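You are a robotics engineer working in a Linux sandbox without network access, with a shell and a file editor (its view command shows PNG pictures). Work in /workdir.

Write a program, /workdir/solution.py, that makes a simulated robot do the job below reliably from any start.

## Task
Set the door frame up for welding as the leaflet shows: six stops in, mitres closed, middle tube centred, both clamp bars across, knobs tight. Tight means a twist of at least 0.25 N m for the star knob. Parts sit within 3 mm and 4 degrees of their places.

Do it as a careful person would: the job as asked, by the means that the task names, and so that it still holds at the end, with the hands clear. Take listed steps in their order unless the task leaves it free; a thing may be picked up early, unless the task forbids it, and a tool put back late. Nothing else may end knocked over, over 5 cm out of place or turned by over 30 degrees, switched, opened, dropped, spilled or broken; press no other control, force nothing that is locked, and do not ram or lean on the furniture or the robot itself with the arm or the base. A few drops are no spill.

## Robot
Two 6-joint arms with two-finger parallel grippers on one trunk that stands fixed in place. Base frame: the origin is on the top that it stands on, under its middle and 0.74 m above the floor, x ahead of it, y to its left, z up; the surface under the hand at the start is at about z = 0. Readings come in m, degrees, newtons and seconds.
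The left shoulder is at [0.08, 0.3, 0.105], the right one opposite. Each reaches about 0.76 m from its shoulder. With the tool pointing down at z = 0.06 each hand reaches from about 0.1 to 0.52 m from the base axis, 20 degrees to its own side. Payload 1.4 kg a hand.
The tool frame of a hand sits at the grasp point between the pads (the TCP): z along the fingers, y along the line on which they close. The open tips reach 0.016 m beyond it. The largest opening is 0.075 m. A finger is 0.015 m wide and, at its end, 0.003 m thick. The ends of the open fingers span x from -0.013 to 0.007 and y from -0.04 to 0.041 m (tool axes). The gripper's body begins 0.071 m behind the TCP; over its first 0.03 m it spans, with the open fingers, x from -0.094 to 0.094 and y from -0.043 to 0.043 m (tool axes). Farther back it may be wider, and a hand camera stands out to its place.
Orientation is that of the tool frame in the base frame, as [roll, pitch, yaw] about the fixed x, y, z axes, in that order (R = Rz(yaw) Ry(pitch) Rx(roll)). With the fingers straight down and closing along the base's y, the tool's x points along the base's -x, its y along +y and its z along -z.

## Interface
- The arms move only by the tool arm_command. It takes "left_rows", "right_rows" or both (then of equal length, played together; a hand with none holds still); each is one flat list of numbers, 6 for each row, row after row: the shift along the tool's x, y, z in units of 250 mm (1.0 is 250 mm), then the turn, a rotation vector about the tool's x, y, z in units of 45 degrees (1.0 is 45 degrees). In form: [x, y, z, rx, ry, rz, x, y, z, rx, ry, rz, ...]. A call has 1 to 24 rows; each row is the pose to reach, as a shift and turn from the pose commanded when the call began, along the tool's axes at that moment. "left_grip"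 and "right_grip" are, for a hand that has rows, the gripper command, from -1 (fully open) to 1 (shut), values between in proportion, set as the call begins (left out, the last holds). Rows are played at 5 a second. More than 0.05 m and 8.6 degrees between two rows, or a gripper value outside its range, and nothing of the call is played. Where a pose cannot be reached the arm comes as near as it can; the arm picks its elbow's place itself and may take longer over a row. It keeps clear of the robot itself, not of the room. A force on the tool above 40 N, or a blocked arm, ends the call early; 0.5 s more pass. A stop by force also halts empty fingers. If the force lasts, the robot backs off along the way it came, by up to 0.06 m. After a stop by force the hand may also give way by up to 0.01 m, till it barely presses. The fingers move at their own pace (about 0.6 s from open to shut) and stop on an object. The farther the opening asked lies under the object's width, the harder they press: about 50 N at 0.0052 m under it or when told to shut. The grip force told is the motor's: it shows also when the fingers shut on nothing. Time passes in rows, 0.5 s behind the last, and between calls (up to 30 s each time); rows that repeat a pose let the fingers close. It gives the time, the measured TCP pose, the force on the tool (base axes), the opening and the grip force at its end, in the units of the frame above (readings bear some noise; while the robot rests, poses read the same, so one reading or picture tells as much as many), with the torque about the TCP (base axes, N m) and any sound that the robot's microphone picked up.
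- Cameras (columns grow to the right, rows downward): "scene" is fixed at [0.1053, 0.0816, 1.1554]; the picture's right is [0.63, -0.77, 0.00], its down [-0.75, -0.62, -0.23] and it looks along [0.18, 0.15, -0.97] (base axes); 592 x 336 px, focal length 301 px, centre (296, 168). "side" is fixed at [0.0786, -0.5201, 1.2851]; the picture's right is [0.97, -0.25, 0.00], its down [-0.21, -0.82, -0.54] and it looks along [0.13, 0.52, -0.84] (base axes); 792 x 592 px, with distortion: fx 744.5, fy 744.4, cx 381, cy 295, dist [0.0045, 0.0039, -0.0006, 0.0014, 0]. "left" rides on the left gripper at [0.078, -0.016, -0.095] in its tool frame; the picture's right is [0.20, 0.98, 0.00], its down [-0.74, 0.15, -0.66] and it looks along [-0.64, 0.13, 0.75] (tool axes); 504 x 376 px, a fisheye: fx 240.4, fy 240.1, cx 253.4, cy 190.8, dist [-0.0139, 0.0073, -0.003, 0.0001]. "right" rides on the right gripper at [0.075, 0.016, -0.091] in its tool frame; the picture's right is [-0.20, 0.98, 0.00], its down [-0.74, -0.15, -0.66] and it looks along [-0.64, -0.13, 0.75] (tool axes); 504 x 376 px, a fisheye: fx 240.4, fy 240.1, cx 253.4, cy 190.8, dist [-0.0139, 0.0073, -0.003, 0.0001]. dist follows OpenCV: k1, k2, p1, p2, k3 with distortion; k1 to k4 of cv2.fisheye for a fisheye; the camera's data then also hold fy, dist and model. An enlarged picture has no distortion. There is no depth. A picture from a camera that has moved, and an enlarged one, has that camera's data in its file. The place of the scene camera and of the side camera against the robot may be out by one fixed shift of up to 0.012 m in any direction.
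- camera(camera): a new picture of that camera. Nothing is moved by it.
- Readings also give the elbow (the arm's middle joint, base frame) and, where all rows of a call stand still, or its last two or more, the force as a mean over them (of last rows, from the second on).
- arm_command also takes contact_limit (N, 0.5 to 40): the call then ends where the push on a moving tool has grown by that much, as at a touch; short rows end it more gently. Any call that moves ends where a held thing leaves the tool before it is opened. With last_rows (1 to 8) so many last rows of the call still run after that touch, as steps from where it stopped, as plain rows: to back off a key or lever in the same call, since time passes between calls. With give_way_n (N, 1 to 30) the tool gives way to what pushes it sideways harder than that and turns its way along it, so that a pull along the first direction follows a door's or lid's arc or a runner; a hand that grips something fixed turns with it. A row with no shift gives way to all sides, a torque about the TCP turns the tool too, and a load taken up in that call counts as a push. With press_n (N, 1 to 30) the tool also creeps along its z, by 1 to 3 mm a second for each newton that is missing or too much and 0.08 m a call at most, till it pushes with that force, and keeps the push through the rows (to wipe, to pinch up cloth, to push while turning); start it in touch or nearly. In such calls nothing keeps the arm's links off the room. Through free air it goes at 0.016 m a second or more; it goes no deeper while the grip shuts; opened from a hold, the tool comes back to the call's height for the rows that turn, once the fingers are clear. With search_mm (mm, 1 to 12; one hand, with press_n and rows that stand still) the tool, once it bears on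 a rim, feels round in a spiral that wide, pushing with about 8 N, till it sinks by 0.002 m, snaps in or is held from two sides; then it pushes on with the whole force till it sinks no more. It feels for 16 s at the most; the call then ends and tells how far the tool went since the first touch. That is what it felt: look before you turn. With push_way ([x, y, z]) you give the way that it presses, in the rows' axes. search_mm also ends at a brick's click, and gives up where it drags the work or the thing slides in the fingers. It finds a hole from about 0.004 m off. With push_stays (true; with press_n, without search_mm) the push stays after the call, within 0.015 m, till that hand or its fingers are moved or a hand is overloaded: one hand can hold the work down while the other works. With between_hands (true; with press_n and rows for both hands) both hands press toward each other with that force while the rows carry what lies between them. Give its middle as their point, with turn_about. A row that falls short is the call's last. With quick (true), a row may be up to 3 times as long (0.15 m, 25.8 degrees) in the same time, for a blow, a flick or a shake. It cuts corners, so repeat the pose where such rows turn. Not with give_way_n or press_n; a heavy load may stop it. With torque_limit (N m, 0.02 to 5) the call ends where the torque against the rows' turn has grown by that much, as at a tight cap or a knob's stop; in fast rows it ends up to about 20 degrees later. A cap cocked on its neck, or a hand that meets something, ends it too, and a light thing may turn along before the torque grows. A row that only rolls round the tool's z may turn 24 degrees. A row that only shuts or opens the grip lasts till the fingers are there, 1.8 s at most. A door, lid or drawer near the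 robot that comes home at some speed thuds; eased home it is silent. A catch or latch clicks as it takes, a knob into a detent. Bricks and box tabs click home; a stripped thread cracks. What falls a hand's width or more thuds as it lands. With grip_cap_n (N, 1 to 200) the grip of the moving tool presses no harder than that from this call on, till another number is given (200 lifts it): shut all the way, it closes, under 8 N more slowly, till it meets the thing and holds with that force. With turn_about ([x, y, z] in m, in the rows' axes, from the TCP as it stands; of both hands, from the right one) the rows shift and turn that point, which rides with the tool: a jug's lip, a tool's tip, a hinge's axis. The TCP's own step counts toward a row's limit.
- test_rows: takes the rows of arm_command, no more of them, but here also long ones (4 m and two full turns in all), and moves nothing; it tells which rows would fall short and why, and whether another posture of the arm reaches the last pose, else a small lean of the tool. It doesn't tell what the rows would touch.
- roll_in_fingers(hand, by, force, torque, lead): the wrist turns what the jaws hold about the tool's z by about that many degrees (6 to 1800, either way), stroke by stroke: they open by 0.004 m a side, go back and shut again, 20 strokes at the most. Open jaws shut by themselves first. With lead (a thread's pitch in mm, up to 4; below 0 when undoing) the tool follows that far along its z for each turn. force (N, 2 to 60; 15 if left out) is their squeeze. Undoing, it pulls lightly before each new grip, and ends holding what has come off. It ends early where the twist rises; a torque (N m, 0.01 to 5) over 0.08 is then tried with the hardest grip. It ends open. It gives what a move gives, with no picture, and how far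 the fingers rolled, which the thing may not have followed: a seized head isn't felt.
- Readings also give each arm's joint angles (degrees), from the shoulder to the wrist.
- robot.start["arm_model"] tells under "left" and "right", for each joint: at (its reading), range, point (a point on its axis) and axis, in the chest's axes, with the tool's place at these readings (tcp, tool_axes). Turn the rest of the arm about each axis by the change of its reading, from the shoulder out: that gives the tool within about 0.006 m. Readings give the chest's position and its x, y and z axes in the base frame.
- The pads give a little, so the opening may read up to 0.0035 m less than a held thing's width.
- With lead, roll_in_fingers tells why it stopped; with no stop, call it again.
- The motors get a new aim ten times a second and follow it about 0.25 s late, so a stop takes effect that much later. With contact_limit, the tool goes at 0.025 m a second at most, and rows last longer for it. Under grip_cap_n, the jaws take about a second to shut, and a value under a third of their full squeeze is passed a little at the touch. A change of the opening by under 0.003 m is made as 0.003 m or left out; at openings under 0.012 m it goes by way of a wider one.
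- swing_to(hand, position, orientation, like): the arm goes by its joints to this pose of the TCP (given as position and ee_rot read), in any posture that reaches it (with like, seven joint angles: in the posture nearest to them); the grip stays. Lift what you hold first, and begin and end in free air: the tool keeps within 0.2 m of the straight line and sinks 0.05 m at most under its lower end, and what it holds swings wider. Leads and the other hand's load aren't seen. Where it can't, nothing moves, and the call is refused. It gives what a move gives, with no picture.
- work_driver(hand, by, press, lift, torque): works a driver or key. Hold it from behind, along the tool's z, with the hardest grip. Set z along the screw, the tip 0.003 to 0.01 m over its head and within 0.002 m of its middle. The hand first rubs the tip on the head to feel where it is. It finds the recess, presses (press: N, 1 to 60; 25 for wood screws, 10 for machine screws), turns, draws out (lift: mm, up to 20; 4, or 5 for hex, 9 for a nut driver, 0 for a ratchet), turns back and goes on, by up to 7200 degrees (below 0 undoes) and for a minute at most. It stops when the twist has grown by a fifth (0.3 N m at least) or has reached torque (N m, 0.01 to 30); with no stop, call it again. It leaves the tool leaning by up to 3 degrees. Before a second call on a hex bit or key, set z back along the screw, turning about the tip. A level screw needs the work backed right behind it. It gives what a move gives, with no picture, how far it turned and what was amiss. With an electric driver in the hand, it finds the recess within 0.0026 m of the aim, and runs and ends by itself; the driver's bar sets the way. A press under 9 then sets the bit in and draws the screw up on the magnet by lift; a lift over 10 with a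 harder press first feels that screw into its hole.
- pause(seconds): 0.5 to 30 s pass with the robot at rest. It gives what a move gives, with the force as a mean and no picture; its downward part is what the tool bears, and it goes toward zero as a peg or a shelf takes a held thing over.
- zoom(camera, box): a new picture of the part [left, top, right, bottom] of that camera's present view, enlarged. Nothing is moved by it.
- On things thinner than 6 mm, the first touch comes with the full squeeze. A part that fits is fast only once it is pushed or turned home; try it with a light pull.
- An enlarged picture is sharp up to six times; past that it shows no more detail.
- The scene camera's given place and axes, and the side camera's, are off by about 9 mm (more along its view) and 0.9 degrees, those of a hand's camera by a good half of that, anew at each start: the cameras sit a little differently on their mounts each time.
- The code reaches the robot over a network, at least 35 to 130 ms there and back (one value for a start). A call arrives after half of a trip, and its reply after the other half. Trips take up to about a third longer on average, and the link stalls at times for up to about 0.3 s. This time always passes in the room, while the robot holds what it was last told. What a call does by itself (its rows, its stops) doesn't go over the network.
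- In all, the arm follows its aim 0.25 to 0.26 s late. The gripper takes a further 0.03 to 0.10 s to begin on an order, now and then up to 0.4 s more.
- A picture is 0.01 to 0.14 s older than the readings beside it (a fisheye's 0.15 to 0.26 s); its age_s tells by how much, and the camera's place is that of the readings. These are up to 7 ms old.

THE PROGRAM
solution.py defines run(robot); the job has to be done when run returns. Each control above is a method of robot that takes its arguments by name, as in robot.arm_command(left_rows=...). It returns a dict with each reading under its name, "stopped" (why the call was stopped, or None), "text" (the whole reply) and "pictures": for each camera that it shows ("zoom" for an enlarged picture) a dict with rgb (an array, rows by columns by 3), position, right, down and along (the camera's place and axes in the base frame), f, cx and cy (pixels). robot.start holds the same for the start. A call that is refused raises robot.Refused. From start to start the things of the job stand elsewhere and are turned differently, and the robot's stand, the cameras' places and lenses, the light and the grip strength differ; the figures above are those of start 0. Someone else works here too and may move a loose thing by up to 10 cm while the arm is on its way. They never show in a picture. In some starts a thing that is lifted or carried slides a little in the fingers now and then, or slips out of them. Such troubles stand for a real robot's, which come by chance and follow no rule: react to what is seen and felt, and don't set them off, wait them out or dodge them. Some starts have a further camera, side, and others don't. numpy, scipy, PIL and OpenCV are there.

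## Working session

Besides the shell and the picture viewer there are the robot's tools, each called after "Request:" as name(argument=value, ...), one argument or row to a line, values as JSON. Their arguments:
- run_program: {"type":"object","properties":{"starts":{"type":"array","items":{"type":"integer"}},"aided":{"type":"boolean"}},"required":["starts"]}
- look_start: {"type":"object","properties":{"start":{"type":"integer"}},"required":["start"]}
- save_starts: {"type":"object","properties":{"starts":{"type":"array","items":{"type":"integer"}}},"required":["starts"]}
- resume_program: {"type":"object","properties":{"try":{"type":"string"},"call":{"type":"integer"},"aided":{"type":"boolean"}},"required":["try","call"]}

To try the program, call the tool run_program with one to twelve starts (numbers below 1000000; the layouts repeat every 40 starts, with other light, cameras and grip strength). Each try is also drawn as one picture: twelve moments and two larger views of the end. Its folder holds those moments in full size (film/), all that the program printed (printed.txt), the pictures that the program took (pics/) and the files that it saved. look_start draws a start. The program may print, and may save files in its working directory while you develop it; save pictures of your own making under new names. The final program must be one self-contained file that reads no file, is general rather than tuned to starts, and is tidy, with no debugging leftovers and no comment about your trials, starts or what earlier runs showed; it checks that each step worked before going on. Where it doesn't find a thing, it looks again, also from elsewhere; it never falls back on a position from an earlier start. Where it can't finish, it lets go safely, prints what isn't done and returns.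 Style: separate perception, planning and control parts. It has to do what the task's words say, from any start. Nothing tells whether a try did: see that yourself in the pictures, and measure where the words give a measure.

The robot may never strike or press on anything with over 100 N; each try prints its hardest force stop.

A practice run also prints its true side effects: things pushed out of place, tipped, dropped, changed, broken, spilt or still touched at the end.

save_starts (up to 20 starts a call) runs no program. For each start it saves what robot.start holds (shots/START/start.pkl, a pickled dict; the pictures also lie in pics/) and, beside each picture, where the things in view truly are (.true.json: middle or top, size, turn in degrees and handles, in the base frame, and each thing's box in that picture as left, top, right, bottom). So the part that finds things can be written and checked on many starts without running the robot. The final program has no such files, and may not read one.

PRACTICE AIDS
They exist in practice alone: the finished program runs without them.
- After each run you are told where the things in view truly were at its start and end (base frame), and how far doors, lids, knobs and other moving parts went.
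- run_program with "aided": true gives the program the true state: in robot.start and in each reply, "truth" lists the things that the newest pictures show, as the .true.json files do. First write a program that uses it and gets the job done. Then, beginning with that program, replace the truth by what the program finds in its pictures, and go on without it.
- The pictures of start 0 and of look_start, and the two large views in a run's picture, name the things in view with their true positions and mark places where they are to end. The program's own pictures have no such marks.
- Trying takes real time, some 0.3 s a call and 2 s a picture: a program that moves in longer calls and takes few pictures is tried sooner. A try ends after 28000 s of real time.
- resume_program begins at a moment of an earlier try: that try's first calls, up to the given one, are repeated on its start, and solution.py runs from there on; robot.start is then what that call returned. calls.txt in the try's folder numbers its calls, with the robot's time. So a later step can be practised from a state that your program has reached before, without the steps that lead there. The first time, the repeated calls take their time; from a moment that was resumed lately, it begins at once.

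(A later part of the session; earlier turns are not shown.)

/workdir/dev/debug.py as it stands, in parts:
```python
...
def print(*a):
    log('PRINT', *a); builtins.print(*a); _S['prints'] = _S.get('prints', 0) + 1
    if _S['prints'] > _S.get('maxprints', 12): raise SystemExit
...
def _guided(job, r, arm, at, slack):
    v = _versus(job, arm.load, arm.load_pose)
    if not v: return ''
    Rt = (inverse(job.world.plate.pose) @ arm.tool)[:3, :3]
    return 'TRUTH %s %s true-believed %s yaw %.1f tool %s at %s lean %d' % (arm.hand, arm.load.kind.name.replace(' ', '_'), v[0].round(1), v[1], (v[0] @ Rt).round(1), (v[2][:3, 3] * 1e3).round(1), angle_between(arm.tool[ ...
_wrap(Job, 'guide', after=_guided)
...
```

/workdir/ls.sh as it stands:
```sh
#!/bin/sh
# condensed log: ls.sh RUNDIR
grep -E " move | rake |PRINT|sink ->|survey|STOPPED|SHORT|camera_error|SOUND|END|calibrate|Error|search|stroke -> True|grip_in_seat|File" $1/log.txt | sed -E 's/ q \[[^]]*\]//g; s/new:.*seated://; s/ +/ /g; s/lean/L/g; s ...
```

```bash
cd /workdir; for d in runs/034_*; do echo "$d $(grep -E 'survey ->' $d/log.txt | grep -E 'lon.*lon' | grep -v sho\( | tail -1 | sed 's/.*seated: //') | $(grep -E ' move |sink ->' $d/log.txt | sed -E 's/.* move [a-z]+ (stop|long|short|middle|clamp|star).*/\1/; s/.*sink -> T.*/+/; s/.*sink -> F.*/x/; s/^stop/s/; s/^long/L/; s/^short/S/; s/^middle/M/; s/^clamp/B/; s/^star/K/' | tr -d '\n')"; done; ./ls.sh runs/034_start25 150 | sed -n '/long tube/,$p' | grep -v "sink -> False" | head -60
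```

```text
runs/034_start17 lon(-53.0 -0.7 -0.0|0.7) lon(53.4 -0.1 -0.0|0.5) | ss+s+s+s+ssxxx+ssxxx+L+LL+LS+SS+MxxxxxxxxM+B+B+KK+KK+
runs/034_start18 lon(-53.6 -0.3 -0.1|0.9) lon(52.7 0.2 -0.7|1.2) | s+s+s+ss+sxxxxxxxxs+ss+L+LLL+L+Sxx+SSxxxx+M+B+B+K+KK+
runs/034_start19 lon(52.1 -0.9 -0.6|2.0) lon(-53.1 -0.4 0.1|0.5) | s+s+s+s+s+ss+L+LL+LLLS+SSxx+SMx+B+B+K+KK+
runs/034_start20 lon(-52.3 -0.2 -0.2|0.9) lon(52.6 0.3 -0.3|0.8) | s+s+s+s+s+s+L+LL+LLS+SS+M+B+B+K+K+
runs/034_start21 lon(-52.7 -0.4 0.1|0.5) lon(53.1 0.4 -0.0|0.5) | ss+s+s+s+sx+ss+L+L+Sx+S+SMx+B+B+KK+KK+
runs/034_start22 lon(-53.1 1.1 0.1|1.1) lon(52.8 -0.1 -0.5|0.9) | s+s+s+s+s+s+L+LL+S+S+Mx+B+B+KKK+KK+
runs/034_start24 lon(-52.9 -0.3 0.1|0.3) lon(53.3 -0.4 -0.3|0.9) | s+s+s+s+sxxxxxxxxs+sss+L+L+S+SS+M+B+B+K+KK+
runs/034_start25 lon(53.0 -0.4 0.2|0.6) lon(-52.8 0.4 -0.2|0.6) | s+s+s+s+s+s+L+LLL+LSxxxxxxxxSxxxxxxxxLSxxxxxxxxSSxxxxxxxxSxxxxxxxxLSxxxxxxxxSxxxxxxxxLSxxxxxxxx
runs/034_start26 lon(-53.0 -0.1 -0.1|0.3) lon(53.2 -0.9 0.1|1.0) | s+s+s+s+s+sss+L+L+SSxx+LSSS+SM+MB+B+K+KK+
runs/034_start29 lon(52.9 -0.1 -0.5|0.9) lon(-53.0 0.7 -0.0|0.8) | s+s+s+s+s+s+L+LL+S+SS+M+B+BB+K+K+
runs/034_start30 lon(53.4 -0.1 0.2|0.8) lon(-53.0 0.2 -0.1|0.3) | s+s+s+s+s+s+L+L+LS+SSS+M+B+BB+KK+KK+
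runs/034_start31 lon(-53.1 -0.2 -0.1|0.4) lon(53.3 -0.2 0.1|0.6) | s+s+s+s+s+s+L+LL+LS+S+MMSMxx+B+B+K+KK+
 517 592 move left long tube  [381. 161. 10.] L 20 ==> left long tube row 1 at [ 294. -155. 34.] L 20
 584 642 sink -> True
 604 661 survey -> n=15 lon(-51.9 -0.4 0.1|1.2)
 604 668 planned, search refused/ok [0, 7] cpu 2
 604 668 move left long tube  [540. 220. 10.] L 10 ==> left long tube  [200. -80. 10.] L 10
 629 679 STOPPED stopped in row 7 (left hand): the held thing left the tool; the commanded pose is now the measured one
 630 680 PRINT Looking again: stopped in row 7 (left hand): the held thing left the tool; the commanded pose is now the measured one.
 642 696 survey -> n=15 lon(-51.9 -0.4 0.1|1.2)
 642 705 planned, search refused/ok [0, 9] cpu 1
 642 705 move left long tube  [537. 225. 10.] L 10 ==> left long tube  [160. -80. 10.] L 10
 693 739 survey -> n=15 lon(-51.9 -0.4 0.1|1.2)
 693 739 move right long tube  [165. -80. 10.] L 0 ==> right long tube row 4 at [ 400. -154. 34.] L 0
 743 773 sink -> True
 760 792 survey -> n=15 lon(53.2 -0.1 -0.1|0.5) lon(-51.8 -0.4 0.1|1.2)
 760 792 move right long tube  [ 295. -155. 34.] L 0 ==> right long tube row 1 at [ 294. -155. 34.] L 0
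 760 792 grip_in_seat 
 825 848 survey -> n=15 lon(53.2 -0.1 -0.1|0.5) lon(-52.9 0.1 -0.2|0.3)
 825 848 move right short tube  [194. 109. 10.] L 10 ==> right short tube column A at [346. -53. 34.] L 10
 1076 1069 PRINT Looking again: a short tube does not go into its place.
 1090 1085 survey -> n=15 lon(53.1 -0.0 -0.3|0.7) lon(-52.9 0.1 -0.2|0.3)
 1090 1085 move right short tube  [325. 116. 10.] L 10 ==> right short tube column A at [346. -53. 34.] L 10
 1278 1252 PRINT Looking again: a short tube does not go into its place.
 1292 1268 survey -> n=15 lon(52.6 0.1 -0.7|1.4) lon(-52.9 0.1 -0.1|0.3)
 1292 1268 move right long tube  [ 399. -154. 34.] L 0 ==> right long tube row 4 at [ 400. -154. 34.] L 0
 1292 1268 grip_in_seat 
 1354 1322 survey -> n=15 lon(53.6 0.3 0.0|0.8) lon(-52.9 0.1 -0.1|0.3)
 1354 1322 move right short tube  [197. 105. 10.] L 0 ==> right short tube column A at [346. -53. 34.] L 0
 1603 1552 PRINT Looking again: a short tube does not go into its place.
 1617 1568 survey -> n=15 lon(53.3 0.3 -0.2|0.8) lon(-52.9 0.1 -0.2|0.3)
 1617 1585 planned, search refused/ok [1, 16] cpu 3
 1617 1585 move left short tube  [326. 114. 10.] L 0 ==> left short tube  [160. -80. 10.] L 0
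 1666 1617 survey -> n=15 lon(53.3 0.3 -0.2|0.8) lon(-52.9 0.1 -0.2|0.3)
 1666 1617 move right short tube  [162. -81. 10.] L 0 ==> right short tube column F at [ 347. -256. 34.] L 0
 1880 1815 PRINT Looking again: a short tube does not go into its place.
 1893 1831 survey -> n=15 lon(53.1 0.3 0.0|0.4) lon(-52.9 0.1 -0.2|0.3)
 1893 1831 move left short tube  [163. -84. 10.] L 10 ==> left short tube column A at [346. -53. 34.] L 10
 2217 2110 PRINT Looking again: a short tube does not go into its place.
 2230 2126 survey -> n=15 lon(51.1 0.3 -1.9|4.8) lon(-52.9 0.1 -0.1|0.3)
 2230 2126 move right long tube  [ 398. -154. 34.] L 0 ==> right long tube row 4 at [ 400. -154. 34.] L 0
 2230 2126 grip_in_seat 
 2289 2178 survey -> n=15 lon(52.8 -0.6 -0.2|0.7) lon(-52.9 0.1 -0.2|0.3)
 2289 2178 move right short tube  [168. -85. 10.] L 10 ==> right short tube column F at [ 347. -256. 34.] L 10
 2478 2348 PRINT Looking again: a short tube does not go into its place.
 2491 2364 survey -> n=15 lon(52.3 -0.5 0.3|1.2) lon(-52.8 0.4 -0.2|0.6)
 2491 2364 move left short tube  [169. -87. 10.] L 10 ==> left short tube column A at [346. -53. 34.] L 10
 2765 2595 PRINT Looking again: a short tube does not go into its place.
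 2778 2611 survey -> n=15 lon(51.7 -0.4 -0.4|1.9) lon(-52.8 0.4 -0.2|0.6)
 2778 2611 move right long tube  [ 398. -154. 34.] L 0 ==> right long tube row 4 at [ 400. -154. 34.] L 0
 2778 2611 grip_in_seat 
 2832 2657 survey -> n=15 lon(53.0 -0.4 0.2|0.6) lon(-52.8 0.4 -0.2|0.6)
 2832 2657 move right short tube  [176. -86. 10.] L 30 ==> right short tube column F at [ 347. -256. 34.] L 30
 3058 2861 PRINT Looking again: a short tube does not go into its place.
 3071 2866 PRINT Not done: no short tube at column A; no short tube at column F; no middle tube at the middle; no clamp bar at the left stud; no clamp
 3071 2866 END real 1730 cpu 188
```

```bash
cd /workdir && awk '$2>=848 && $2<=1000' runs/034_start25/log.txt | grep -v "plate share" | cut -c1-190 | head -60; grep "TRUTH.*short" runs/034_start25/log.txt | sed -E 's/ +/ /g; s/guide -> TRUTH//; s/true-believed//' | awk 'NR%6==0' | cut -c1-150 | head -30
```

```text
  825  848   seats s81/100 s79/93 s96/23 s78/100 s71/100 s88/36 l51/100 l82/100
  825  848  survey -> n=15 new:  seated: lon(53.2 -0.1 -0.1|0.5) lon(-52.9 0.1 -0.2|0.3)
  825  848  move right short tube None at [194. 109.  10.] lean 10 gap 16 q [ 71.  36.  79.  55.  86. -16.] ==> right short tube column A at [346. -53.  34.] lean 10 gap 16 q [41. 24. 92. 56
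  828  849   set_opening -> 36.0 w 36.5
  840  853   fit#51 short tube share 0.63 moved [ 0.6  3.7  8.8  0.   0.  -0.5]
  841  854   move_to -> err [-1.6  0.1 -0.  -0.1 -0.   0.5] F [-0.1, 0.7, 2.0]
  841  854   settle -> True err [-1.6  0.1 -0.  -0.1 -0.   0.5] F [-0.1, 0.7, 2.0]
  843  855   move_to -> err [-1.7  0.7  0.2 -0.   0.   0.4] F [0.2, 1.5, 1.5]
  843  855   settle -> True err [-1.7  0.7  0.2 -0.   0.   0.4] F [0.2, 1.5, 1.5]
  844  856   set_opening -> 0.0 w 19.2
  851  860   fit#52 short tube share 0.73 moved [-0.5  0.4 -4.2 -0.1 -1.3  0.1]
  851  861   sink 
  854  862    move_to -> err [ 0.6  0.9 -0.2 -0.1 -0.1  0.1] F [-1.2, 0.3, 0.9]
  864  873     settle -> True err [ 0.3 -0.2  0.2  0.2 -0.   0.1] F [-1.2, -1.2, -0.6]
  864  873    guide -> TRUTH right short_tube true-believed [ 0.2 -0.5  0.8] yaw -0.1 tool [-0.3 -0.5 -0.7] at [  0.8 102.5  39.2] lean 8
  866  874    move_to -> err [ 0.2  0.1  0.2  0.2  0.1 -0.1] F [0.6, 0.0, 1.4]
  868  878     settle -> True err [ 0.2 -0.5  0.6  0.3 -0.2 -0.3] F [3.4, 3.0, 0.3]
  868  878    guide -> TRUTH right short_tube true-believed [ 0.2 -0.4  0.3] yaw 0.3 tool [-0.3 -0.4 -0.3] at [  0.8 102.4  32.7] lean 8
  870  879    move_to -> err [ 0.6 -0.4  4.5  0.2 -0.3 -0.2] F [-0.8, 0.4, 4.7]
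  870  879   sink -> False
  872  880   move_to -> err [ 1.2  0.7  1.   0.1 -0.2  0. ] F [-0.9, -0.6, -3.4]
  872  881   fit#58 short tube share 0.68 moved [ 0.4  0.  -0.4  0.1 -0.6  0.1]
  872  882   sink 
  874  883    move_to -> err [ 1.5  0.7 -0.  -0.3 -0.5 -0.1] F [0.0, 1.1, 1.5]
  885  893     settle -> True err [ 0.1  0.4 -0.4  0.1 -0.2  0.1] F [0.2, 1.1, -0.9]
  885  893    guide -> TRUTH right short_tube true-believed [ 0.3 -0.   1.3] yaw -0.1 tool [-0.5 -0.  -1.3] at [  0.7 103.   38.7] lean 8
  887  894    move_to -> err [-0.3 -0.3  0.4  0.   0.   0. ] F [0.4, 0.8, 0.6]
  887  895     settle -> True err [-0.2 -0.3  0.8 -0.   0.   0.1] F [0.4, 0.8, 0.6]
  887  895    guide -> TRUTH right short_tube true-believed [-0.3 -0.6  0.2] yaw -0.1 tool [ 0.2 -0.6 -0.3] at [  0.3 102.6  32.8] lean 8
  888  896    move_to -> err [-0.3 -0.4  4.8  0.   0.   0.1] F [0.3, 0.1, 5.2]
  888  896   sink -> False
  890  897   move_to -> err [ 0.2  0.8 -2.2 -0.2  0.3 -0.1] F [-0.6, 0.3, -2.7]
  890  898   fit#62 short tube share 0.73 moved [ 0.3  0.1 -0.3 -0.2 -0.8  0.2]
  890  899   sink 
  892  900    move_to -> err [-0.2  1.   0.2 -0.3 -0.2  0.1] F [-0.8, 0.9, -0.2]
  899  908     settle -> True err [-0.3 -0.2 -0.   0.   0.  -0.1] F [3.2, 0.5, -0.2]
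  899  908    guide -> TRUTH right short_tube true-believed [-0.4 -0.4  1. ] yaw -0.9 tool [ 0.3 -0.4 -1.1] at [  1.4 102.4  39. ] lean 7
  901  909    move_to -> err [ 0.8  0.1  0.5 -0.  -0.1 -0.2] F [0.6, 0.3, 1.4]
  910  918     settle -> True err [ 0.   0.2 -1.   0.1  0.2  0.1] F [2.6, 1.9, -0.1]
  910  918    guide -> TRUTH right short_tube true-believed [-0.7 -0.1  1. ] yaw -0.1 tool [ 0.5 -0.1 -1.1] at [  1.7 103.1  31. ] lean 7
  911  919    move_to -> err [ 0.3 -0.   4.4  0.2 -0.1 -0. ] F [2.9, 2.8, 3.9]
  911  919   sink -> False
  913  920   move_to -> err [-0.  -0.3 -2.6 -0.1  0.2 -0.2] F [0.6, 0.0, -2.3]
  913  921   fit#68 short tube share 0.73 moved [-0.1  0.   0.2 -0.1  0.1 -0. ]
  913  922   sink 
  916  923    move_to -> err [ 0.4 -0.1  0.9  0.  -0.1 -0.1] F [2.1, 2.4, -0.1]
  922  930     settle -> True err [ 0.  -0.4  1.   0.4  0.1 -0.2] F [2.5, 1.9, 0.9]
  922  930    guide -> TRUTH right short_tube true-believed [-0.3 -0.3  1. ] yaw -0.8 tool [ 0.1 -0.3 -1.1] at [ -0.7 102.3  40. ] lean 7
  923  931    move_to -> err [ 0.4 -1.6 -0.7 -0.3  0.3 -0.2] F [1.2, -0.2, 1.1]
  928  937     settle -> True err [ 0.1  0.2 -0.5  0.3 -0.1  0.2] F [1.6, 1.0, -1.3]
  928  937    guide -> TRUTH right short_tube true-believed [-0.4 -0.2  1.5] yaw -0.2 tool [ 0.2 -0.2 -1.5] at [ -0.6 103.2  31.5] lean 7
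  930  938    move_to -> err [ 0.6  0.4  3.9  0.2 -0.2 -0. ] F [1.5, 1.0, 5.9]
  930  938   sink -> False
  932  939   move_to -> err [-1.  -0.7 -2.5 -0.4  0.3 -0. ] F [-1.4, 0.9, -2.4]
  932  940   fit#74 short tube share 0.70 moved [-0.2 -0.1  0.4  0.  -0.2 -0.2]
  932  941   sink 
  934  942    move_to -> err [ 0.3  0.2  0.1 -0.3 -0.3  0. ] F [0.2, 0.1, 0.7]
  934  943     settle -> True err [ 0.3 -0.3  0.8 -0.2 -0.   0.1] F [0.2, 0.1, 0.7]
  934  943    guide -> TRUTH right short_tube true-believed [ 0.2 -0.5  0.2] yaw -0.1 tool [-0.2 -0.5 -0.2] at [  0.8 103.5  39.8] lean 7
  936  944    move_to -> err [-0.1 -0.9 -1.5 -0.2 -0.  -0.1] F [0.0, 0.8, 0.5]
 910 918  right short_tube  [-0.7 -0.1 1. ] yaw -0.1 tool [ 0.5 -0.1 -1.1] at [ 1.7 103.1 31. ] lean 7
 982 985  right short_tube  [-0. 0.3 0.9] yaw 0.1 tool [-0.1 0.3 -0.9] at [ 1. 101.7 32.1] lean 7
 1124 1106  right short_tube  [-0.1 0.3 1.4] yaw 0.1 tool [-0.1 0.3 -1.4] at [ 0.1 102.7 38.6] lean 8
 1187 1168  right short_tube  [-1.3 -0.8 0.8] yaw -0.1 tool [ 1.2 -0.8 -1. ] at [ -0.7 102.8 39.2] lean 6
 1246 1228  right short_tube  [-1.2 -0.7 1. ] yaw -0.0 tool [ 1. -0.7 -1.2] at [ 3.2 102.7 39. ] lean 6
 1414 1369  right short_tube  [-0.1 -0.6 1. ] yaw 0.1 tool [ 0.1 -0.6 -1. ] at [ 0.1 102.6 39. ] lean 1
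 1501 1458  right short_tube  [ 0.1 -0.5 1.4] yaw 0.2 tool [-0.1 -0.5 -1.4] at [ -0.1 103.5 38.6] lean 2
 1582 1538  right short_tube  [-0.2 -0.7 1.1] yaw 0.1 tool [ 0.3 -0.7 -1.1] at [ -1.8 102.7 38.9] lean 3
 1750 1691  right short_tube  [ 0.6 -0.5 -0.6] yaw 0.0 tool [-0.6 -0.5 0.6] at [ -1.6 -102.5 39.6] lean 0
 1826 1765  right short_tube  [ 0.7 0. -0.2] yaw -0.1 tool [-0.7 0. 0.2] at [ 0.3 -101. 38.2] lean 0
 1947 1867  left short_tube  [ 1.7 -1.6 0.8] yaw -0.0 tool [-1.8 -1.6 -0.5] at [ -0.7 103.6 38.2] lean 9
 2010 1928  left short_tube  [0.3 0.3 0. ] yaw -0.1 tool [-0.3 0.3 0. ] at [ 1.7 102.7 31. ] lean 7
 2143 2047  left short_tube  [ 0.8 -0.9 3.2] yaw 0.0 tool [-0.8 -0.9 -3.2] at [ -0.8 101.9 35.8] lean 0
 2326 2202  right short_tube  [ 0.3 -0.4 -0.1] yaw 0.1 tool [-0.3 -0.4 0.2] at [ -0.3 -102.6 38.1] lean 10
 2389 2263  right short_tube  [ 0.4 0.2 -0.8] yaw -0.3 tool [-0.2 0.2 0.9] at [ 0.6 -102.2 37.8] lean 10
 2429 2304  right short_tube  [ 0. 0.1 -0.4] yaw 0.2 tool [0. 0.1 0.4] at [ -3. -102.1 39.4] lean 10
 2545 2400  left short_tube  [-0.3 -0.7 1.3] yaw 0.1 tool [ 0.1 -0.7 -1.3] at [ 0.3 102.7 39.7] lean 8
 2624 2471  left short_tube  [-0.7 -0.8 1.5] yaw -0.1 tool [ 0.5 -0.8 -1.6] at [ -1.3 102.8 32.5] lean 4
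 2712 2551  left short_tube  [ 0.1 -0.6 1.2] yaw -0.1 tool [-0.1 -0.6 -1.1] at [ 2.9 102.6 38.8] lean 3
 2907 2714  right short_tube  [ 1.5 -0.3 -1.6] yaw -0.7 tool [-0.4 -0.2 2.2] at [ -0.5 -102.7 39.6] lean 30
 2963 2775  right short_tube  [ 1.1 -0.3 -0.2] yaw -1.0 tool [-0.9 -0.3 0.8] at [ -0.1 -103.7 39.2] lean 29
 3038 2847  right short_tube  [ 1.8 -0.4 -0.8] yaw -0.9 tool [-1.2 -0.3 1.6] at [ 2.2 -102.6 38.8] lean 29
```

View /workdir/runs/034_start25/sheet04.jpg

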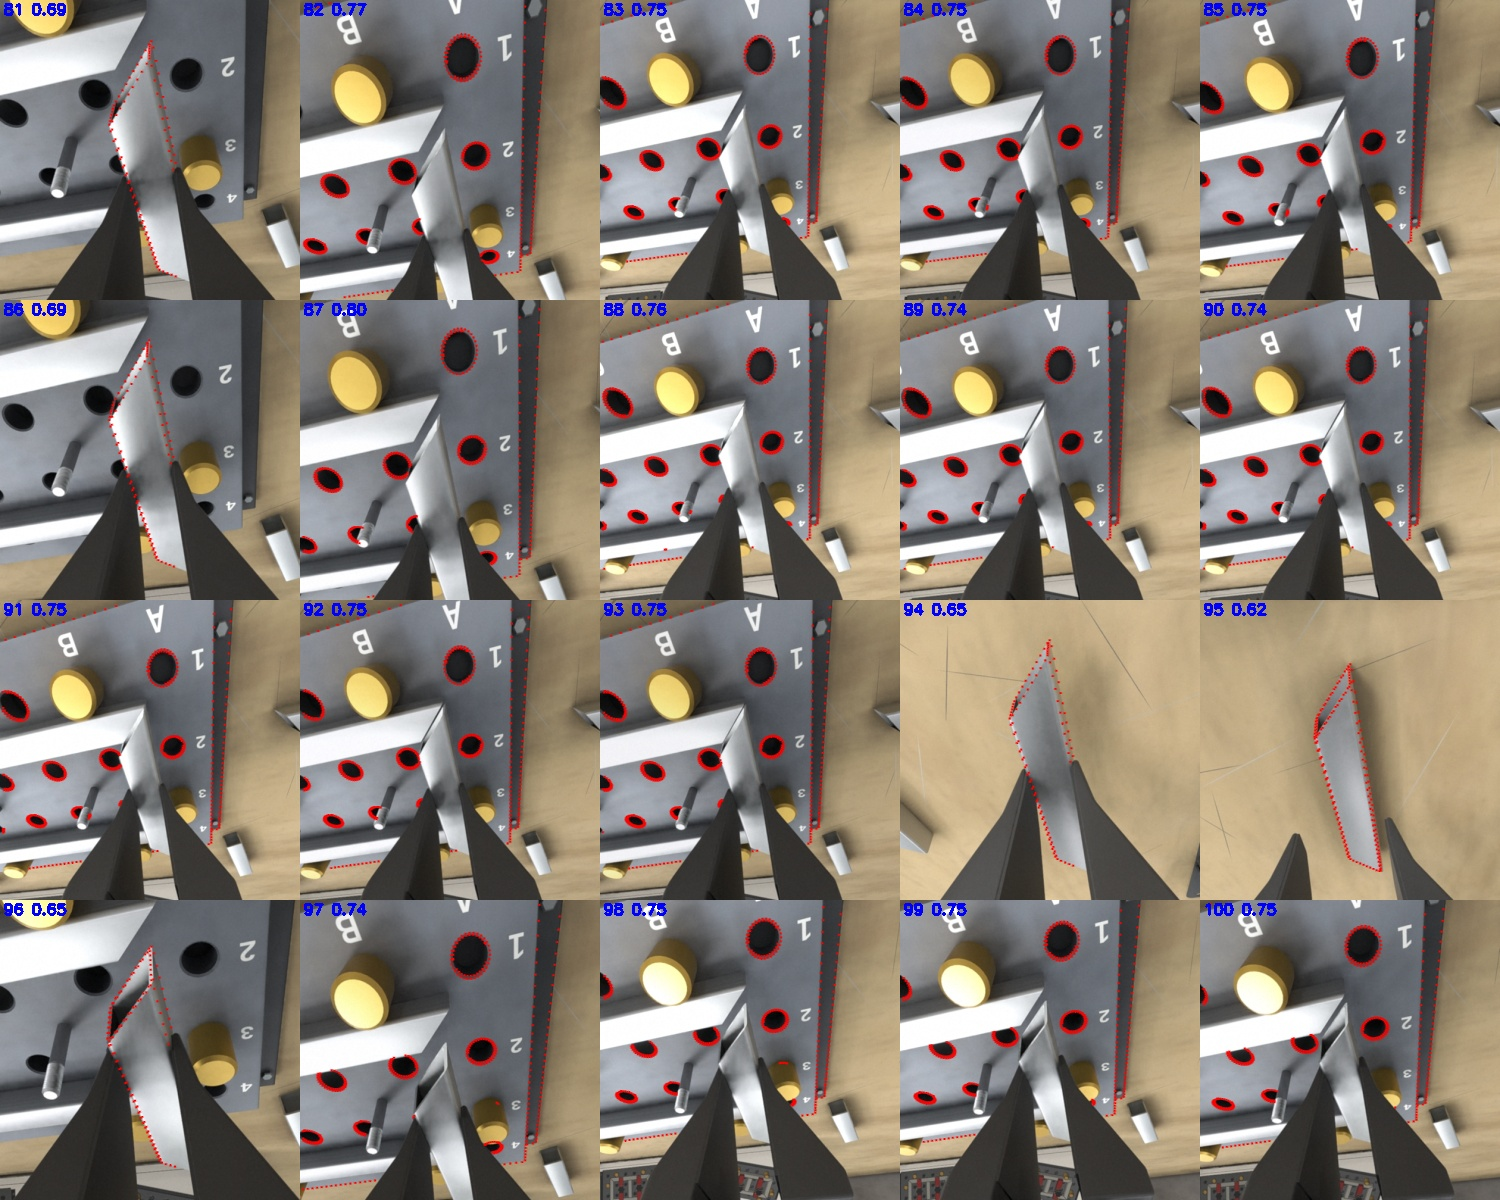

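```bash
cd /workdir && ls runs/034_start25 | head -20; ls runs/034_start25/film; awk '$2>=661 && $2<=792' runs/034_start25/log.txt | grep -v "plate share\|move_to\|settle" | cut -c1-200; python3 - <<'EOF'
import cv2,glob
f=sorted(glob.glob('/workdir/runs/034_start25/pics/*.png'));print(len(f),f[-14:])
EOF
```

```text
calls.txt
ck_1085.pkl
ck_115.pkl
ck_1268.pkl
ck_1322.pkl
ck_1568.pkl
ck_1617.pkl
ck_168.pkl
ck_1831.pkl
ck_206.pkl
ck_2126.pkl
ck_2178.pkl
ck_2364.pkl
ck_255.pkl
ck_2611.pkl
ck_2657.pkl
ck_295.pkl
ck_489.pkl
ck_592.pkl
ck_661.pkl
00_0s.png
01_104s.png
02_239s.png
03_509s.png
04_693s.png
05_1017s.png
06_1426s.png
07_1666s.png
08_1993s.png
09_2289s.png
10_2761s.png
11_3071s.png
  604  661   seats s79/100 s82/93 s95/23 s78/100 s76/100 s91/44 l84/100
  604  661  survey -> n=15 new:  seated: lon(-51.9 -0.4 0.1|1.2)
  604  668  planned, search refused/ok [0, 7] cpu 2
  604  668  move left long tube None at [540. 220.  10.] lean 10 gap 16 q [12. 48. 58. 65. 99. 50.] ==> left long tube None at [200. -80.  10.] lean 10 gap 16 q [ 70.  26.  94.  47.  88. -21.]
  609  669   set_opening -> 36.0 w 35.5
  619  673   fit#36 long tube share 0.88 moved [-1.1  5.6 -2.5  0.   0.   0.2]
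  626  678   set_opening -> 0.0 w 19.4
  629  679   STOPPED stopped in row 7 (left hand): the held thing left the tool; the commanded pose is now the measured one
  630  680   anchor -> left [-0.04  0.12 -0.24  0.19  0.06 -0.03] None
  630  680  PRINT Looking again: stopped in row 7 (left hand): the held thing left the tool; the commanded pose is now the measured one.
  642  685   anchor -> left [ 0.09 -0.04  0.05 -0.76 -0.   -0.01] None
  642  696   seats s81/100 s82/93 s94/22 s77/100 s76/100 s91/46 l84/100
  642  696  survey -> n=15 new: longt[537,225,10] seated: lon(-51.9 -0.4 0.1|1.2)
  642  705  planned, search refused/ok [0, 9] cpu 1
  642  705  move left long tube None at [537. 225.  10.] lean 10 gap 16 q [11. 47. 60. 64. 99. 49.] ==> left long tube None at [160. -80.  10.] lean 10 gap 16 q [ 76.  23.  98.  46.  89. -16.]
  647  706   set_opening -> 36.0 w 36.0
  656  710   fit#37 long tube share 0.62 moved [-4.   3.9 -2.6  0.   0.   0.4]
  663  714   set_opening -> 0.0 w 19.4
  672  718   fit#38 long tube share 0.64 moved [-0.5 -2.3  0.3 -2.5  0.1 -0.7]
  680  723   set_opening -> 36.0 w 36.5
  693  728   anchor -> left [ 0.04  0.14 -0.26  0.21  0.03  0.13] None
  693  739   seats s79/100 s81/95 s95/25 s77/100 s76/100 s93/47 l85/100
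  693  739  survey -> n=15 new: longt[165,-80,10] seated: lon(-51.9 -0.4 0.1|1.2)
  693  739  move right long tube None at [165. -80.  10.] lean 0 gap 16 q [ 66.   4. 125.  51.  89. -24.] ==> right long tube row 4 at [ 400. -154.   34.] lean 0 gap 16 q [ 20.  23.  95.  62.  89. 111
  696  740   set_opening -> 36.0 w 35.8
  706  744   fit#39 long tube share 0.68 moved [-0.1  2.5 -2.5  0.   0.  -0.1]
  711  747   set_opening -> 0.0 w 19.7
  721  751   fit#40 long tube share 0.61 moved [-0.1  0.   1.6 -1.1 -0.1  0.3]
  721  752   sink 
  730  761    guide -> TRUTH right long_tube true-believed [-0.  -0.2  2.9] yaw 0.1 tool [-0.1  0.  -2.9] at [51.   0.2 39.1] lean 1
  738  767    guide -> TRUTH right long_tube true-believed [ 0.9 -0.8  3.3] yaw 0.1 tool [-0.7  0.9 -3.3] at [51.1 -0.2 18.7] lean 1
  743  773    guide -> TRUTH right long_tube true-believed [ 0.6 -1.   3.2] yaw 0.1 tool [-0.9  0.7 -3.2] at [52.4 -0.  10.8] lean 1
  743  773   sink -> True
  745  774   set_opening -> 36.0 w 35.5
  760  781   anchor -> right [ 0.03 -0.    0.05 -0.05  0.09 -0.06] None
  760  792   seats s82/100 s82/96 s93/23 s76/100 s71/100 s89/38 l52/100 l84/100
  760  792  survey -> n=15 new:  seated: lon(53.2 -0.1 -0.1|0.5) lon(-51.8 -0.4 0.1|1.2)
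  760  792  move right long tube None at [ 295. -155.   34.] lean 0 gap 16 q [ 35.   7. 116.  57.  89. -55.] ==> right long tube row 1 at [ 294. -155.   34.] lean 0 gap 16 q [ 35.   7. 116.  57.  89. 
  760  792   grip_in_seat 
771 ['/workdir/runs/034_start25/pics/947_zoom.png', '/workdir/runs/034_start25/pics/953_zoom.png', '/workdir/runs/034_start25/pics/956_zoom.png', '/workdir/runs/034_start25/pics/964_zoom.png', '/workdir/runs/034_start25/pics/966_zoom.png', '/workdir/runs/034_start25/pics/969_zoom.png', '/workdir/runs/034_start25/pics/970_zoom.png', '/workdir/runs/034_start25/pics/972_zoom.png', '/workdir/runs/034_start25/pics/979_zoom.png', '/workdir/runs/034_start25/pics/984_zoom.png', '/workdir/runs/034_start25/pics/986_zoom.png', '/workdir/runs/034_start25/pics/989_zoom.png', '/workdir/runs/034_start25/pics/990_zoom.png', '/workdir/runs/034_start25/pics/992_zoom.png']
```

View /workdir/runs/034_start25/sheet01.jpg

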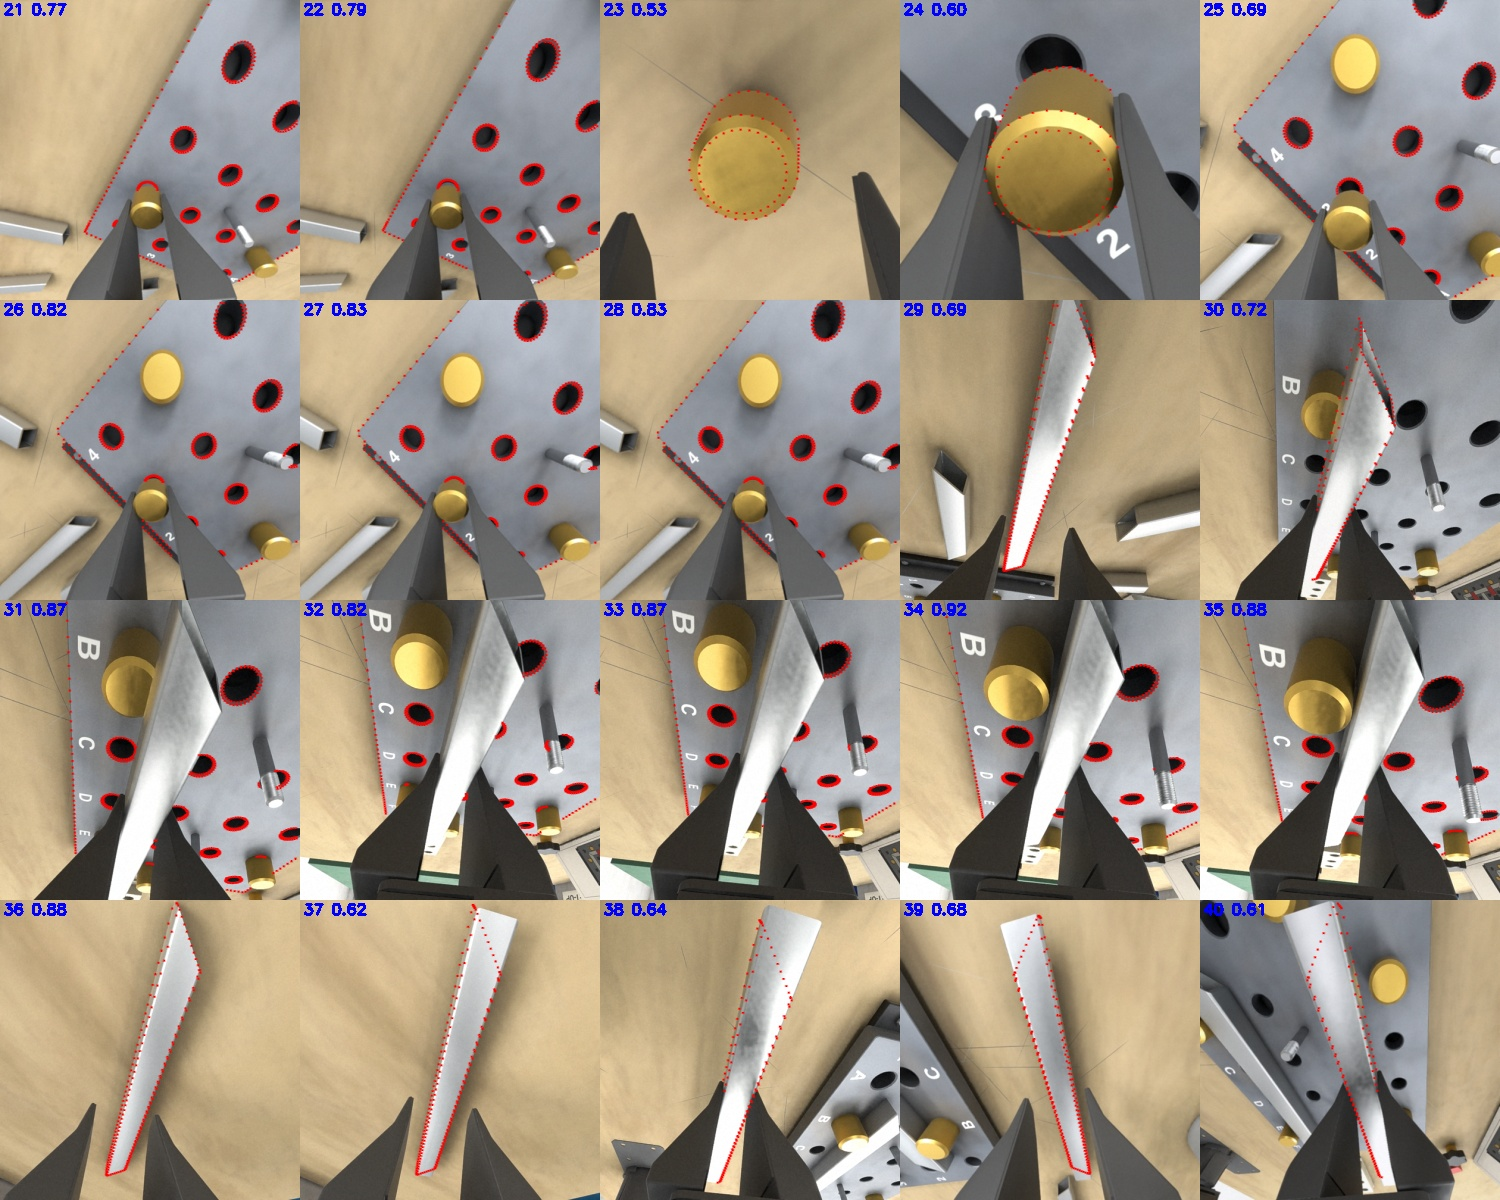

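```bash
cd /workdir && for s in 18 24 17; do echo == $s; ./ls.sh runs/034_start$s 150 | grep -B3 -m1 "sink -> False" | head -4; n=$(grep -n -m1 "sink -> False" runs/034_start$s/log.txt | cut -d: -f1); sed -n "$((n-24)),$((n+16))p" runs/034_start$s/log.txt | grep -v "plate share" | cut -c1-170; done
```

```text
== 18
 422 359 sink -> True
 437 377 survey -> n=15 
 437 377 move right stop  [ 293. -364. 20.] L 30 ==> right stop B1 at [272. 218. 30.] L 30
 495 411 sink -> False
  419  358     settle -> False err [ 0.2 -0.3 -0.5 -0.5  0.3  1. ] F [4.9, 1.8, -0.7]
  419  358    guide -> TRUTH right stop true-believed [-0.1 -1.6 -3. ] yaw -20.0 tool [-2.5 -0.5  2.3] at [ 75.1 -75.4  22. ] lean 21
  422  359    move_to -> err [-0.4 -0.4  5.5  0.   0.  -0.2] F [6.1, 2.5, 1.6]
  422  359   sink -> True
  423  360   set_opening -> 40.0 w 39.8
  437  365   anchor -> right [ 0.11 -0.04 -0.15  0.19  0.2   0.01] None
  437  377   seats s79/100 s84/100 s80/100 s81/100
  437  377  survey -> n=15 new: longt[551,465,10] seated: 
  437  377  move right stop None at [ 293. -364.   20.] lean 30 gap 16 q [ 14.  16. 118.  64. 116. -61.] ==> right stop B1 at [272. 218.  30.] lean 30 gap 16 q [ 55.  57.
  442  378   set_opening -> 40.0 w 39.8
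  450  381   fit#29 stop share 0.52 moved [-3.5 -0.7 -0.3  0.   0.   0.7]
  452  382   move_to -> err [ 0.5 -0.5  0.1  0.1 -0.3 -0.2] F [-0.8, -0.2, 1.8]
  452  382   settle -> True err [ 0.5 -0.5  0.1  0.1 -0.3 -0.2] F [-0.8, -0.2, 1.8]
  453  383   move_to -> err [-0.2 -0.8  0.9  0.2 -0.4 -0.1] F [0.1, 0.5, 1.3]
  453  383   settle -> True err [-0.2 -0.8  0.9  0.2 -0.4 -0.1] F [0.1, 0.5, 1.3]
  455  384   set_opening -> 0.0 w 22.8
  464  388   fit#30 stop share 0.50 moved [ 0.7 -0.   2.8 -0.5 -0.2  0. ]
  464  388   fit#31 stop share 0.65 moved [ 0.7  0.1  6.2 -0.7 -0.2  0. ]
  464  389   sink 
  468  390    move_to -> err [-2.1  0.2  1.8 -0.3  0.2  0.2] F [4.6, 4.5, 0.2]
  493  410     settle -> False err [-0.6 -0.   0.9 -0.2 -0.2 -0.4] F [-0.2, -0.4, -1.0]
  493  410    guide -> TRUTH right stop true-believed [ 1.6 -0.9 22.7] yaw -39.6 tool [ 10.1   1.  -20.3] at [-75.6  74.9  23.3] lean 30
  495  411    move_to -> err [-2.9 -0.  10.2  0.8  0.7  0.3] F [1.5, -1.2, 5.2]
  495  411   sink -> False
  497  412   move_to -> err [-1.6 -3.2 -9.3 -1.5  0.5  0. ] F [-3.8, -4.9, -1.8]
  497  413   fit#33 stop share 0.64 moved [ 0.   0.   0.1 -0.1  0.2 -0. ]
  497  414   sink 
  500  415    move_to -> err [-0.1 -1.2 -1.9 -0.3  0.4  0. ] F [4.2, 5.0, -1.3]
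  524  435     settle -> False err [ 0.1 -0.3 -0.8  0.5  0.5  0.1] F [-0.1, -1.4, -2.5]
  524  435    guide -> TRUTH right stop true-believed [-0.  -0.8 -6.7] yaw -40.1 tool [-4.1 -0.5  5.4] at [-75.   74.8  21.7] lean 31
  526  436    move_to -> err [-0.3 -1.  10.3  0.4  0.3  0. ] F [-1.8, -4.2, 5.6]
  526  436   sink -> False
  528  437   move_to -> err [ -0.   -3.4 -12.5  -1.5   0.5  -0.4] F [-3.4, -5.3, -2.9]
  528  438   fit#36 stop share 0.63 moved [-0.   0.   0.1 -0.1  0.1 -0. ]
  528  439   sink 
  531  440    move_to -> err [-0.5 -0.5 -1.2 -0.3  0.1 -0.1] F [3.6, 5.1, -0.3]
== 24
 391 308 survey -> n=15 
 391 407 planned, search refused/ok [57, 42] cpu 2
 391 407 move right stop  [ 132. -219. 20.] L 20 ==> right stop B4 at [430. 120. 30.] L 20
 457 445 sink -> False
  377  288    move_to -> err [-0.4  0.1  4.5 -0.1  0.1  0.2] F [0.5, -0.1, 6.5]
  377  288   sink -> True
  379  289   set_opening -> 40.0 w 39.9
  391  294   anchor -> right [ 0.08  0.16 -0.28  0.22  0.2  -0.02] None
  391  308   seats s70/100 s73/100 s84/100 s78/100
  391  308  survey -> n=15 new:  seated: 
  391  407  planned, search refused/ok [57, 42] cpu 2
  391  407  move right stop None at [ 132. -219.   20.] lean 20 gap 16 q [ 27.  -9. 140.  63.  78.  22.] ==> right stop B4 at [430. 120.  30.] lean 20 gap 16 q [ 40.  55.
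  407  408   set_opening -> 40.0 w 39.9
  416  413   fit#20 stop share 0.44 moved [-4.  -2.8  2.6  0.   0.   0.4]
  418  414   move_to -> err [ 0.   0.5  1.9 -0.  -0.1 -0. ] F [0.0, 1.5, 1.9]
  418  414   settle -> True err [ 0.   0.5  1.9 -0.  -0.1 -0. ] F [0.0, 1.5, 1.9]
  419  415   move_to -> err [ 0.1  0.7  1.  -0.   0.1  0. ] F [-0.8, 1.3, 1.5]
  419  415   settle -> True err [ 0.1  0.7  1.  -0.   0.1  0. ] F [-0.8, 1.3, 1.5]
  421  416   set_opening -> 0.0 w 22.9
  428  422   fit#21 stop share 0.54 moved [-0.4  0.9  2.  -1.1  0.1 -0. ]
  428  422   fit#22 stop share 0.54 moved [-0.4  1.   2.1 -1.1  0.  -0. ]
  428  423   sink 
  431  424    move_to -> err [-0.9 -0.9  2.1 -0.4 -0.  -0.2] F [5.1, 2.5, -0.9]
  454  444     settle -> False err [-0.1  0.5 -0.8 -0.5  0.2  0. ] F [0.6, 0.2, -1.3]
  454  444    guide -> TRUTH right stop true-believed [ 0.1 -0.4 -4.6] yaw -39.0 tool [-2.   0.   4.2] at [74.9 75.4 21.6] lean 20
  457  445    move_to -> err [-0.6  0.7  7.4  0.3 -0.1  0.1] F [5.1, 3.1, 2.9]
  457  445   sink -> False
  459  446   move_to -> err [-0.6 -1.   0.8 -0.4 -0.1  0.1] F [-5.5, -5.3, -3.0]
  459  447   fit#25 stop share 0.63 moved [ 0.1  0.4  2.6 -0.4  0.1 -0. ]
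  459  448   sink 
  462  449    move_to -> err [-0.6 -1.2 -3.  -0.5  0.5 -0. ] F [5.0, 3.5, -1.2]
  486  469     settle -> False err [ 0.1  0.3  0.9  0.4  0.  -0.4] F [-5.6, -3.3, -0.5]
  486  469    guide -> TRUTH right stop true-believed [-1.1 -4.3 23.6] yaw -36.6 tool [  5.1  -1.9 -23.4] at [75.1 75.3 23.4] lean 21
  489  470    move_to -> err [-0.8  3.4 20.6  2.3  0.2  0.4] F [1.4, -2.1, 11.5]
  489  470   sink -> False
  490  471   move_to -> err [ 1.2 -1.8  0.9 -0.3 -0.2 -0.2] F [-6.4, -3.9, -2.2]
  490  472   fit#27 stop share 0.61 moved [ 0.  -0.   0.4 -0.1  0.1 -0. ]
  490  473   sink 
  494  474    move_to -> err [-0.3 -1.  -2.3 -0.2  0.4 -0.4] F [4.8, 3.0, -0.8]
  518  494     settle -> False err [-0.2 -0.8  0.   0.1  0.2 -0.6] F [5.0, 2.1, -0.1]
  518  494    guide -> TRUTH right stop true-believed [ 1.9 -1.1 22.5] yaw -36.4 tool [  6.9   1.7 -21.4] at [75.1 73.1 22.5] lean 21
== 17
 391 504 move right stop  [214. 36. 12.] L 0 ==> right stop  [ 420. -240. 12.] L 0
 440 536 survey -> n=15 
 440 536 move right stop  [ 423. -240. 12.] L 35 ==> right stop E4 at [437. 79. 30.] L 55
 493 571 sink -> False
  424  517   move_to -> err [-1.4 -2.3 -3.6  0.2  0.4 -0.2] F [0.4, -0.6, 0.1]
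  425  518   settle -> True err [-0.4 -1.4 -0.2  0.2 -0.3 -0.3] F [3.4, 0.9, -0.6]
  427  519   move_to -> err [-2.4 -1.4  1.  -0.1  0.5 -0.2] F [-0.5, -0.7, 2.9]
  428  520   set_opening -> 40.0 w 39.9
  440  525   anchor -> right [ 0.06  0.14 -0.18  0.14 -0.09  0.06] None
  440  536   seats s71/100 s77/100 s78/100 s71/100
  440  536  survey -> n=15 new: stop[423,-240,12] seated: 
  440  536  move right stop None at [ 423. -240.   12.] lean 35 gap 16 q [-14.  29. 104.  54.  57.  74.] ==> right stop E4 at [437.  79.  30.] lean 55 gap 16 q [ 36.  32.
  444  537   set_opening -> 40.0 w 39.9
  451  540   fit#23 stop share 0.65 moved [-5.6 -3.7 -4.9  0.   0.  -0.8]
  453  541   move_to -> err [ 0.7  0.3  1.  -0.2 -0.2  0.3] F [1.0, 0.3, 1.4]
  453  541   settle -> True err [ 0.7  0.3  1.  -0.2 -0.2  0.3] F [1.0, 0.3, 1.4]
  454  542   move_to -> err [ 1.1  0.   1.5 -0.1  0.   0.2] F [-0.7, 0.4, 1.1]
  456  543   settle -> True err [ 0.9  0.4 -0.7 -0.   0.1  0.1] F [0.4, 0.1, 0.9]
  457  544   set_opening -> 0.0 w 23.0
  467  548   fit#24 stop share 0.74 moved [ 0.3  0.9 -1.9 -0.6  0.   0. ]
  467  549   sink 
  469  550    move_to -> err [-0.3 -2.9 -0.5 -0.7  0.3 -0.4] F [0.8, 0.5, 0.6]
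  490  570     settle -> False err [-0.3 -0.4 -0.9  0.1  0.   0. ] F [4.6, 1.7, -1.7]
  490  570    guide -> TRUTH right stop true-believed [ 0.3  2.4 -0.6] yaw 20.0 tool [-0.9 -0.3  2.3] at [ 74.7 -75.4  21.6] lean 55
  493  571    move_to -> err [-0.7  0.2 15.6  0.8  0.4 -0.4] F [-2.4, -5.9, 9.6]
  493  571   sink -> False
  494  572   move_to -> err [-1.5 -3.9 -9.7 -1.2  1.1 -0.4] F [-0.2, -0.2, -2.7]
  494  573   fit#28 stop share 0.75 moved [-0.1  0.1 -0.   0.1  0.   0. ]
  494  574   sink 
  497  575    move_to -> err [ 2.  -2.2 -0.8 -0.4  0.1 -0.5] F [0.5, 0.2, 0.2]
  509  587     settle -> True err [ 0.2  0.1 -1.1 -0.3 -0.3 -0.4] F [1.8, 0.9, -1.3]
  509  587    guide -> TRUTH right stop true-believed [-0.4  2.  -0.4] yaw 19.4 tool [-0.8  0.4  1.9] at [ 75.4 -75.   21.4] lean 55
  512  588    move_to -> err [-1.7  0.5 15.6  1.5  0.1  0.6] F [-2.1, -4.5, 5.2]
  512  588   sink -> False
  513  589   move_to -> err [-0.1 -3.4 -2.4 -0.7  0.5 -0.3] F [0.4, 0.8, -3.1]
  513  590   fit#32 stop share 0.72 moved [-0.  -0.   0.   0.7 -0.   0. ]
  513  591   sink 
  516  592    move_to -> err [ 3.6 -4.  -0.  -0.4 -0.1 -0.8] F [-0.2, -0.4, 1.2]
```

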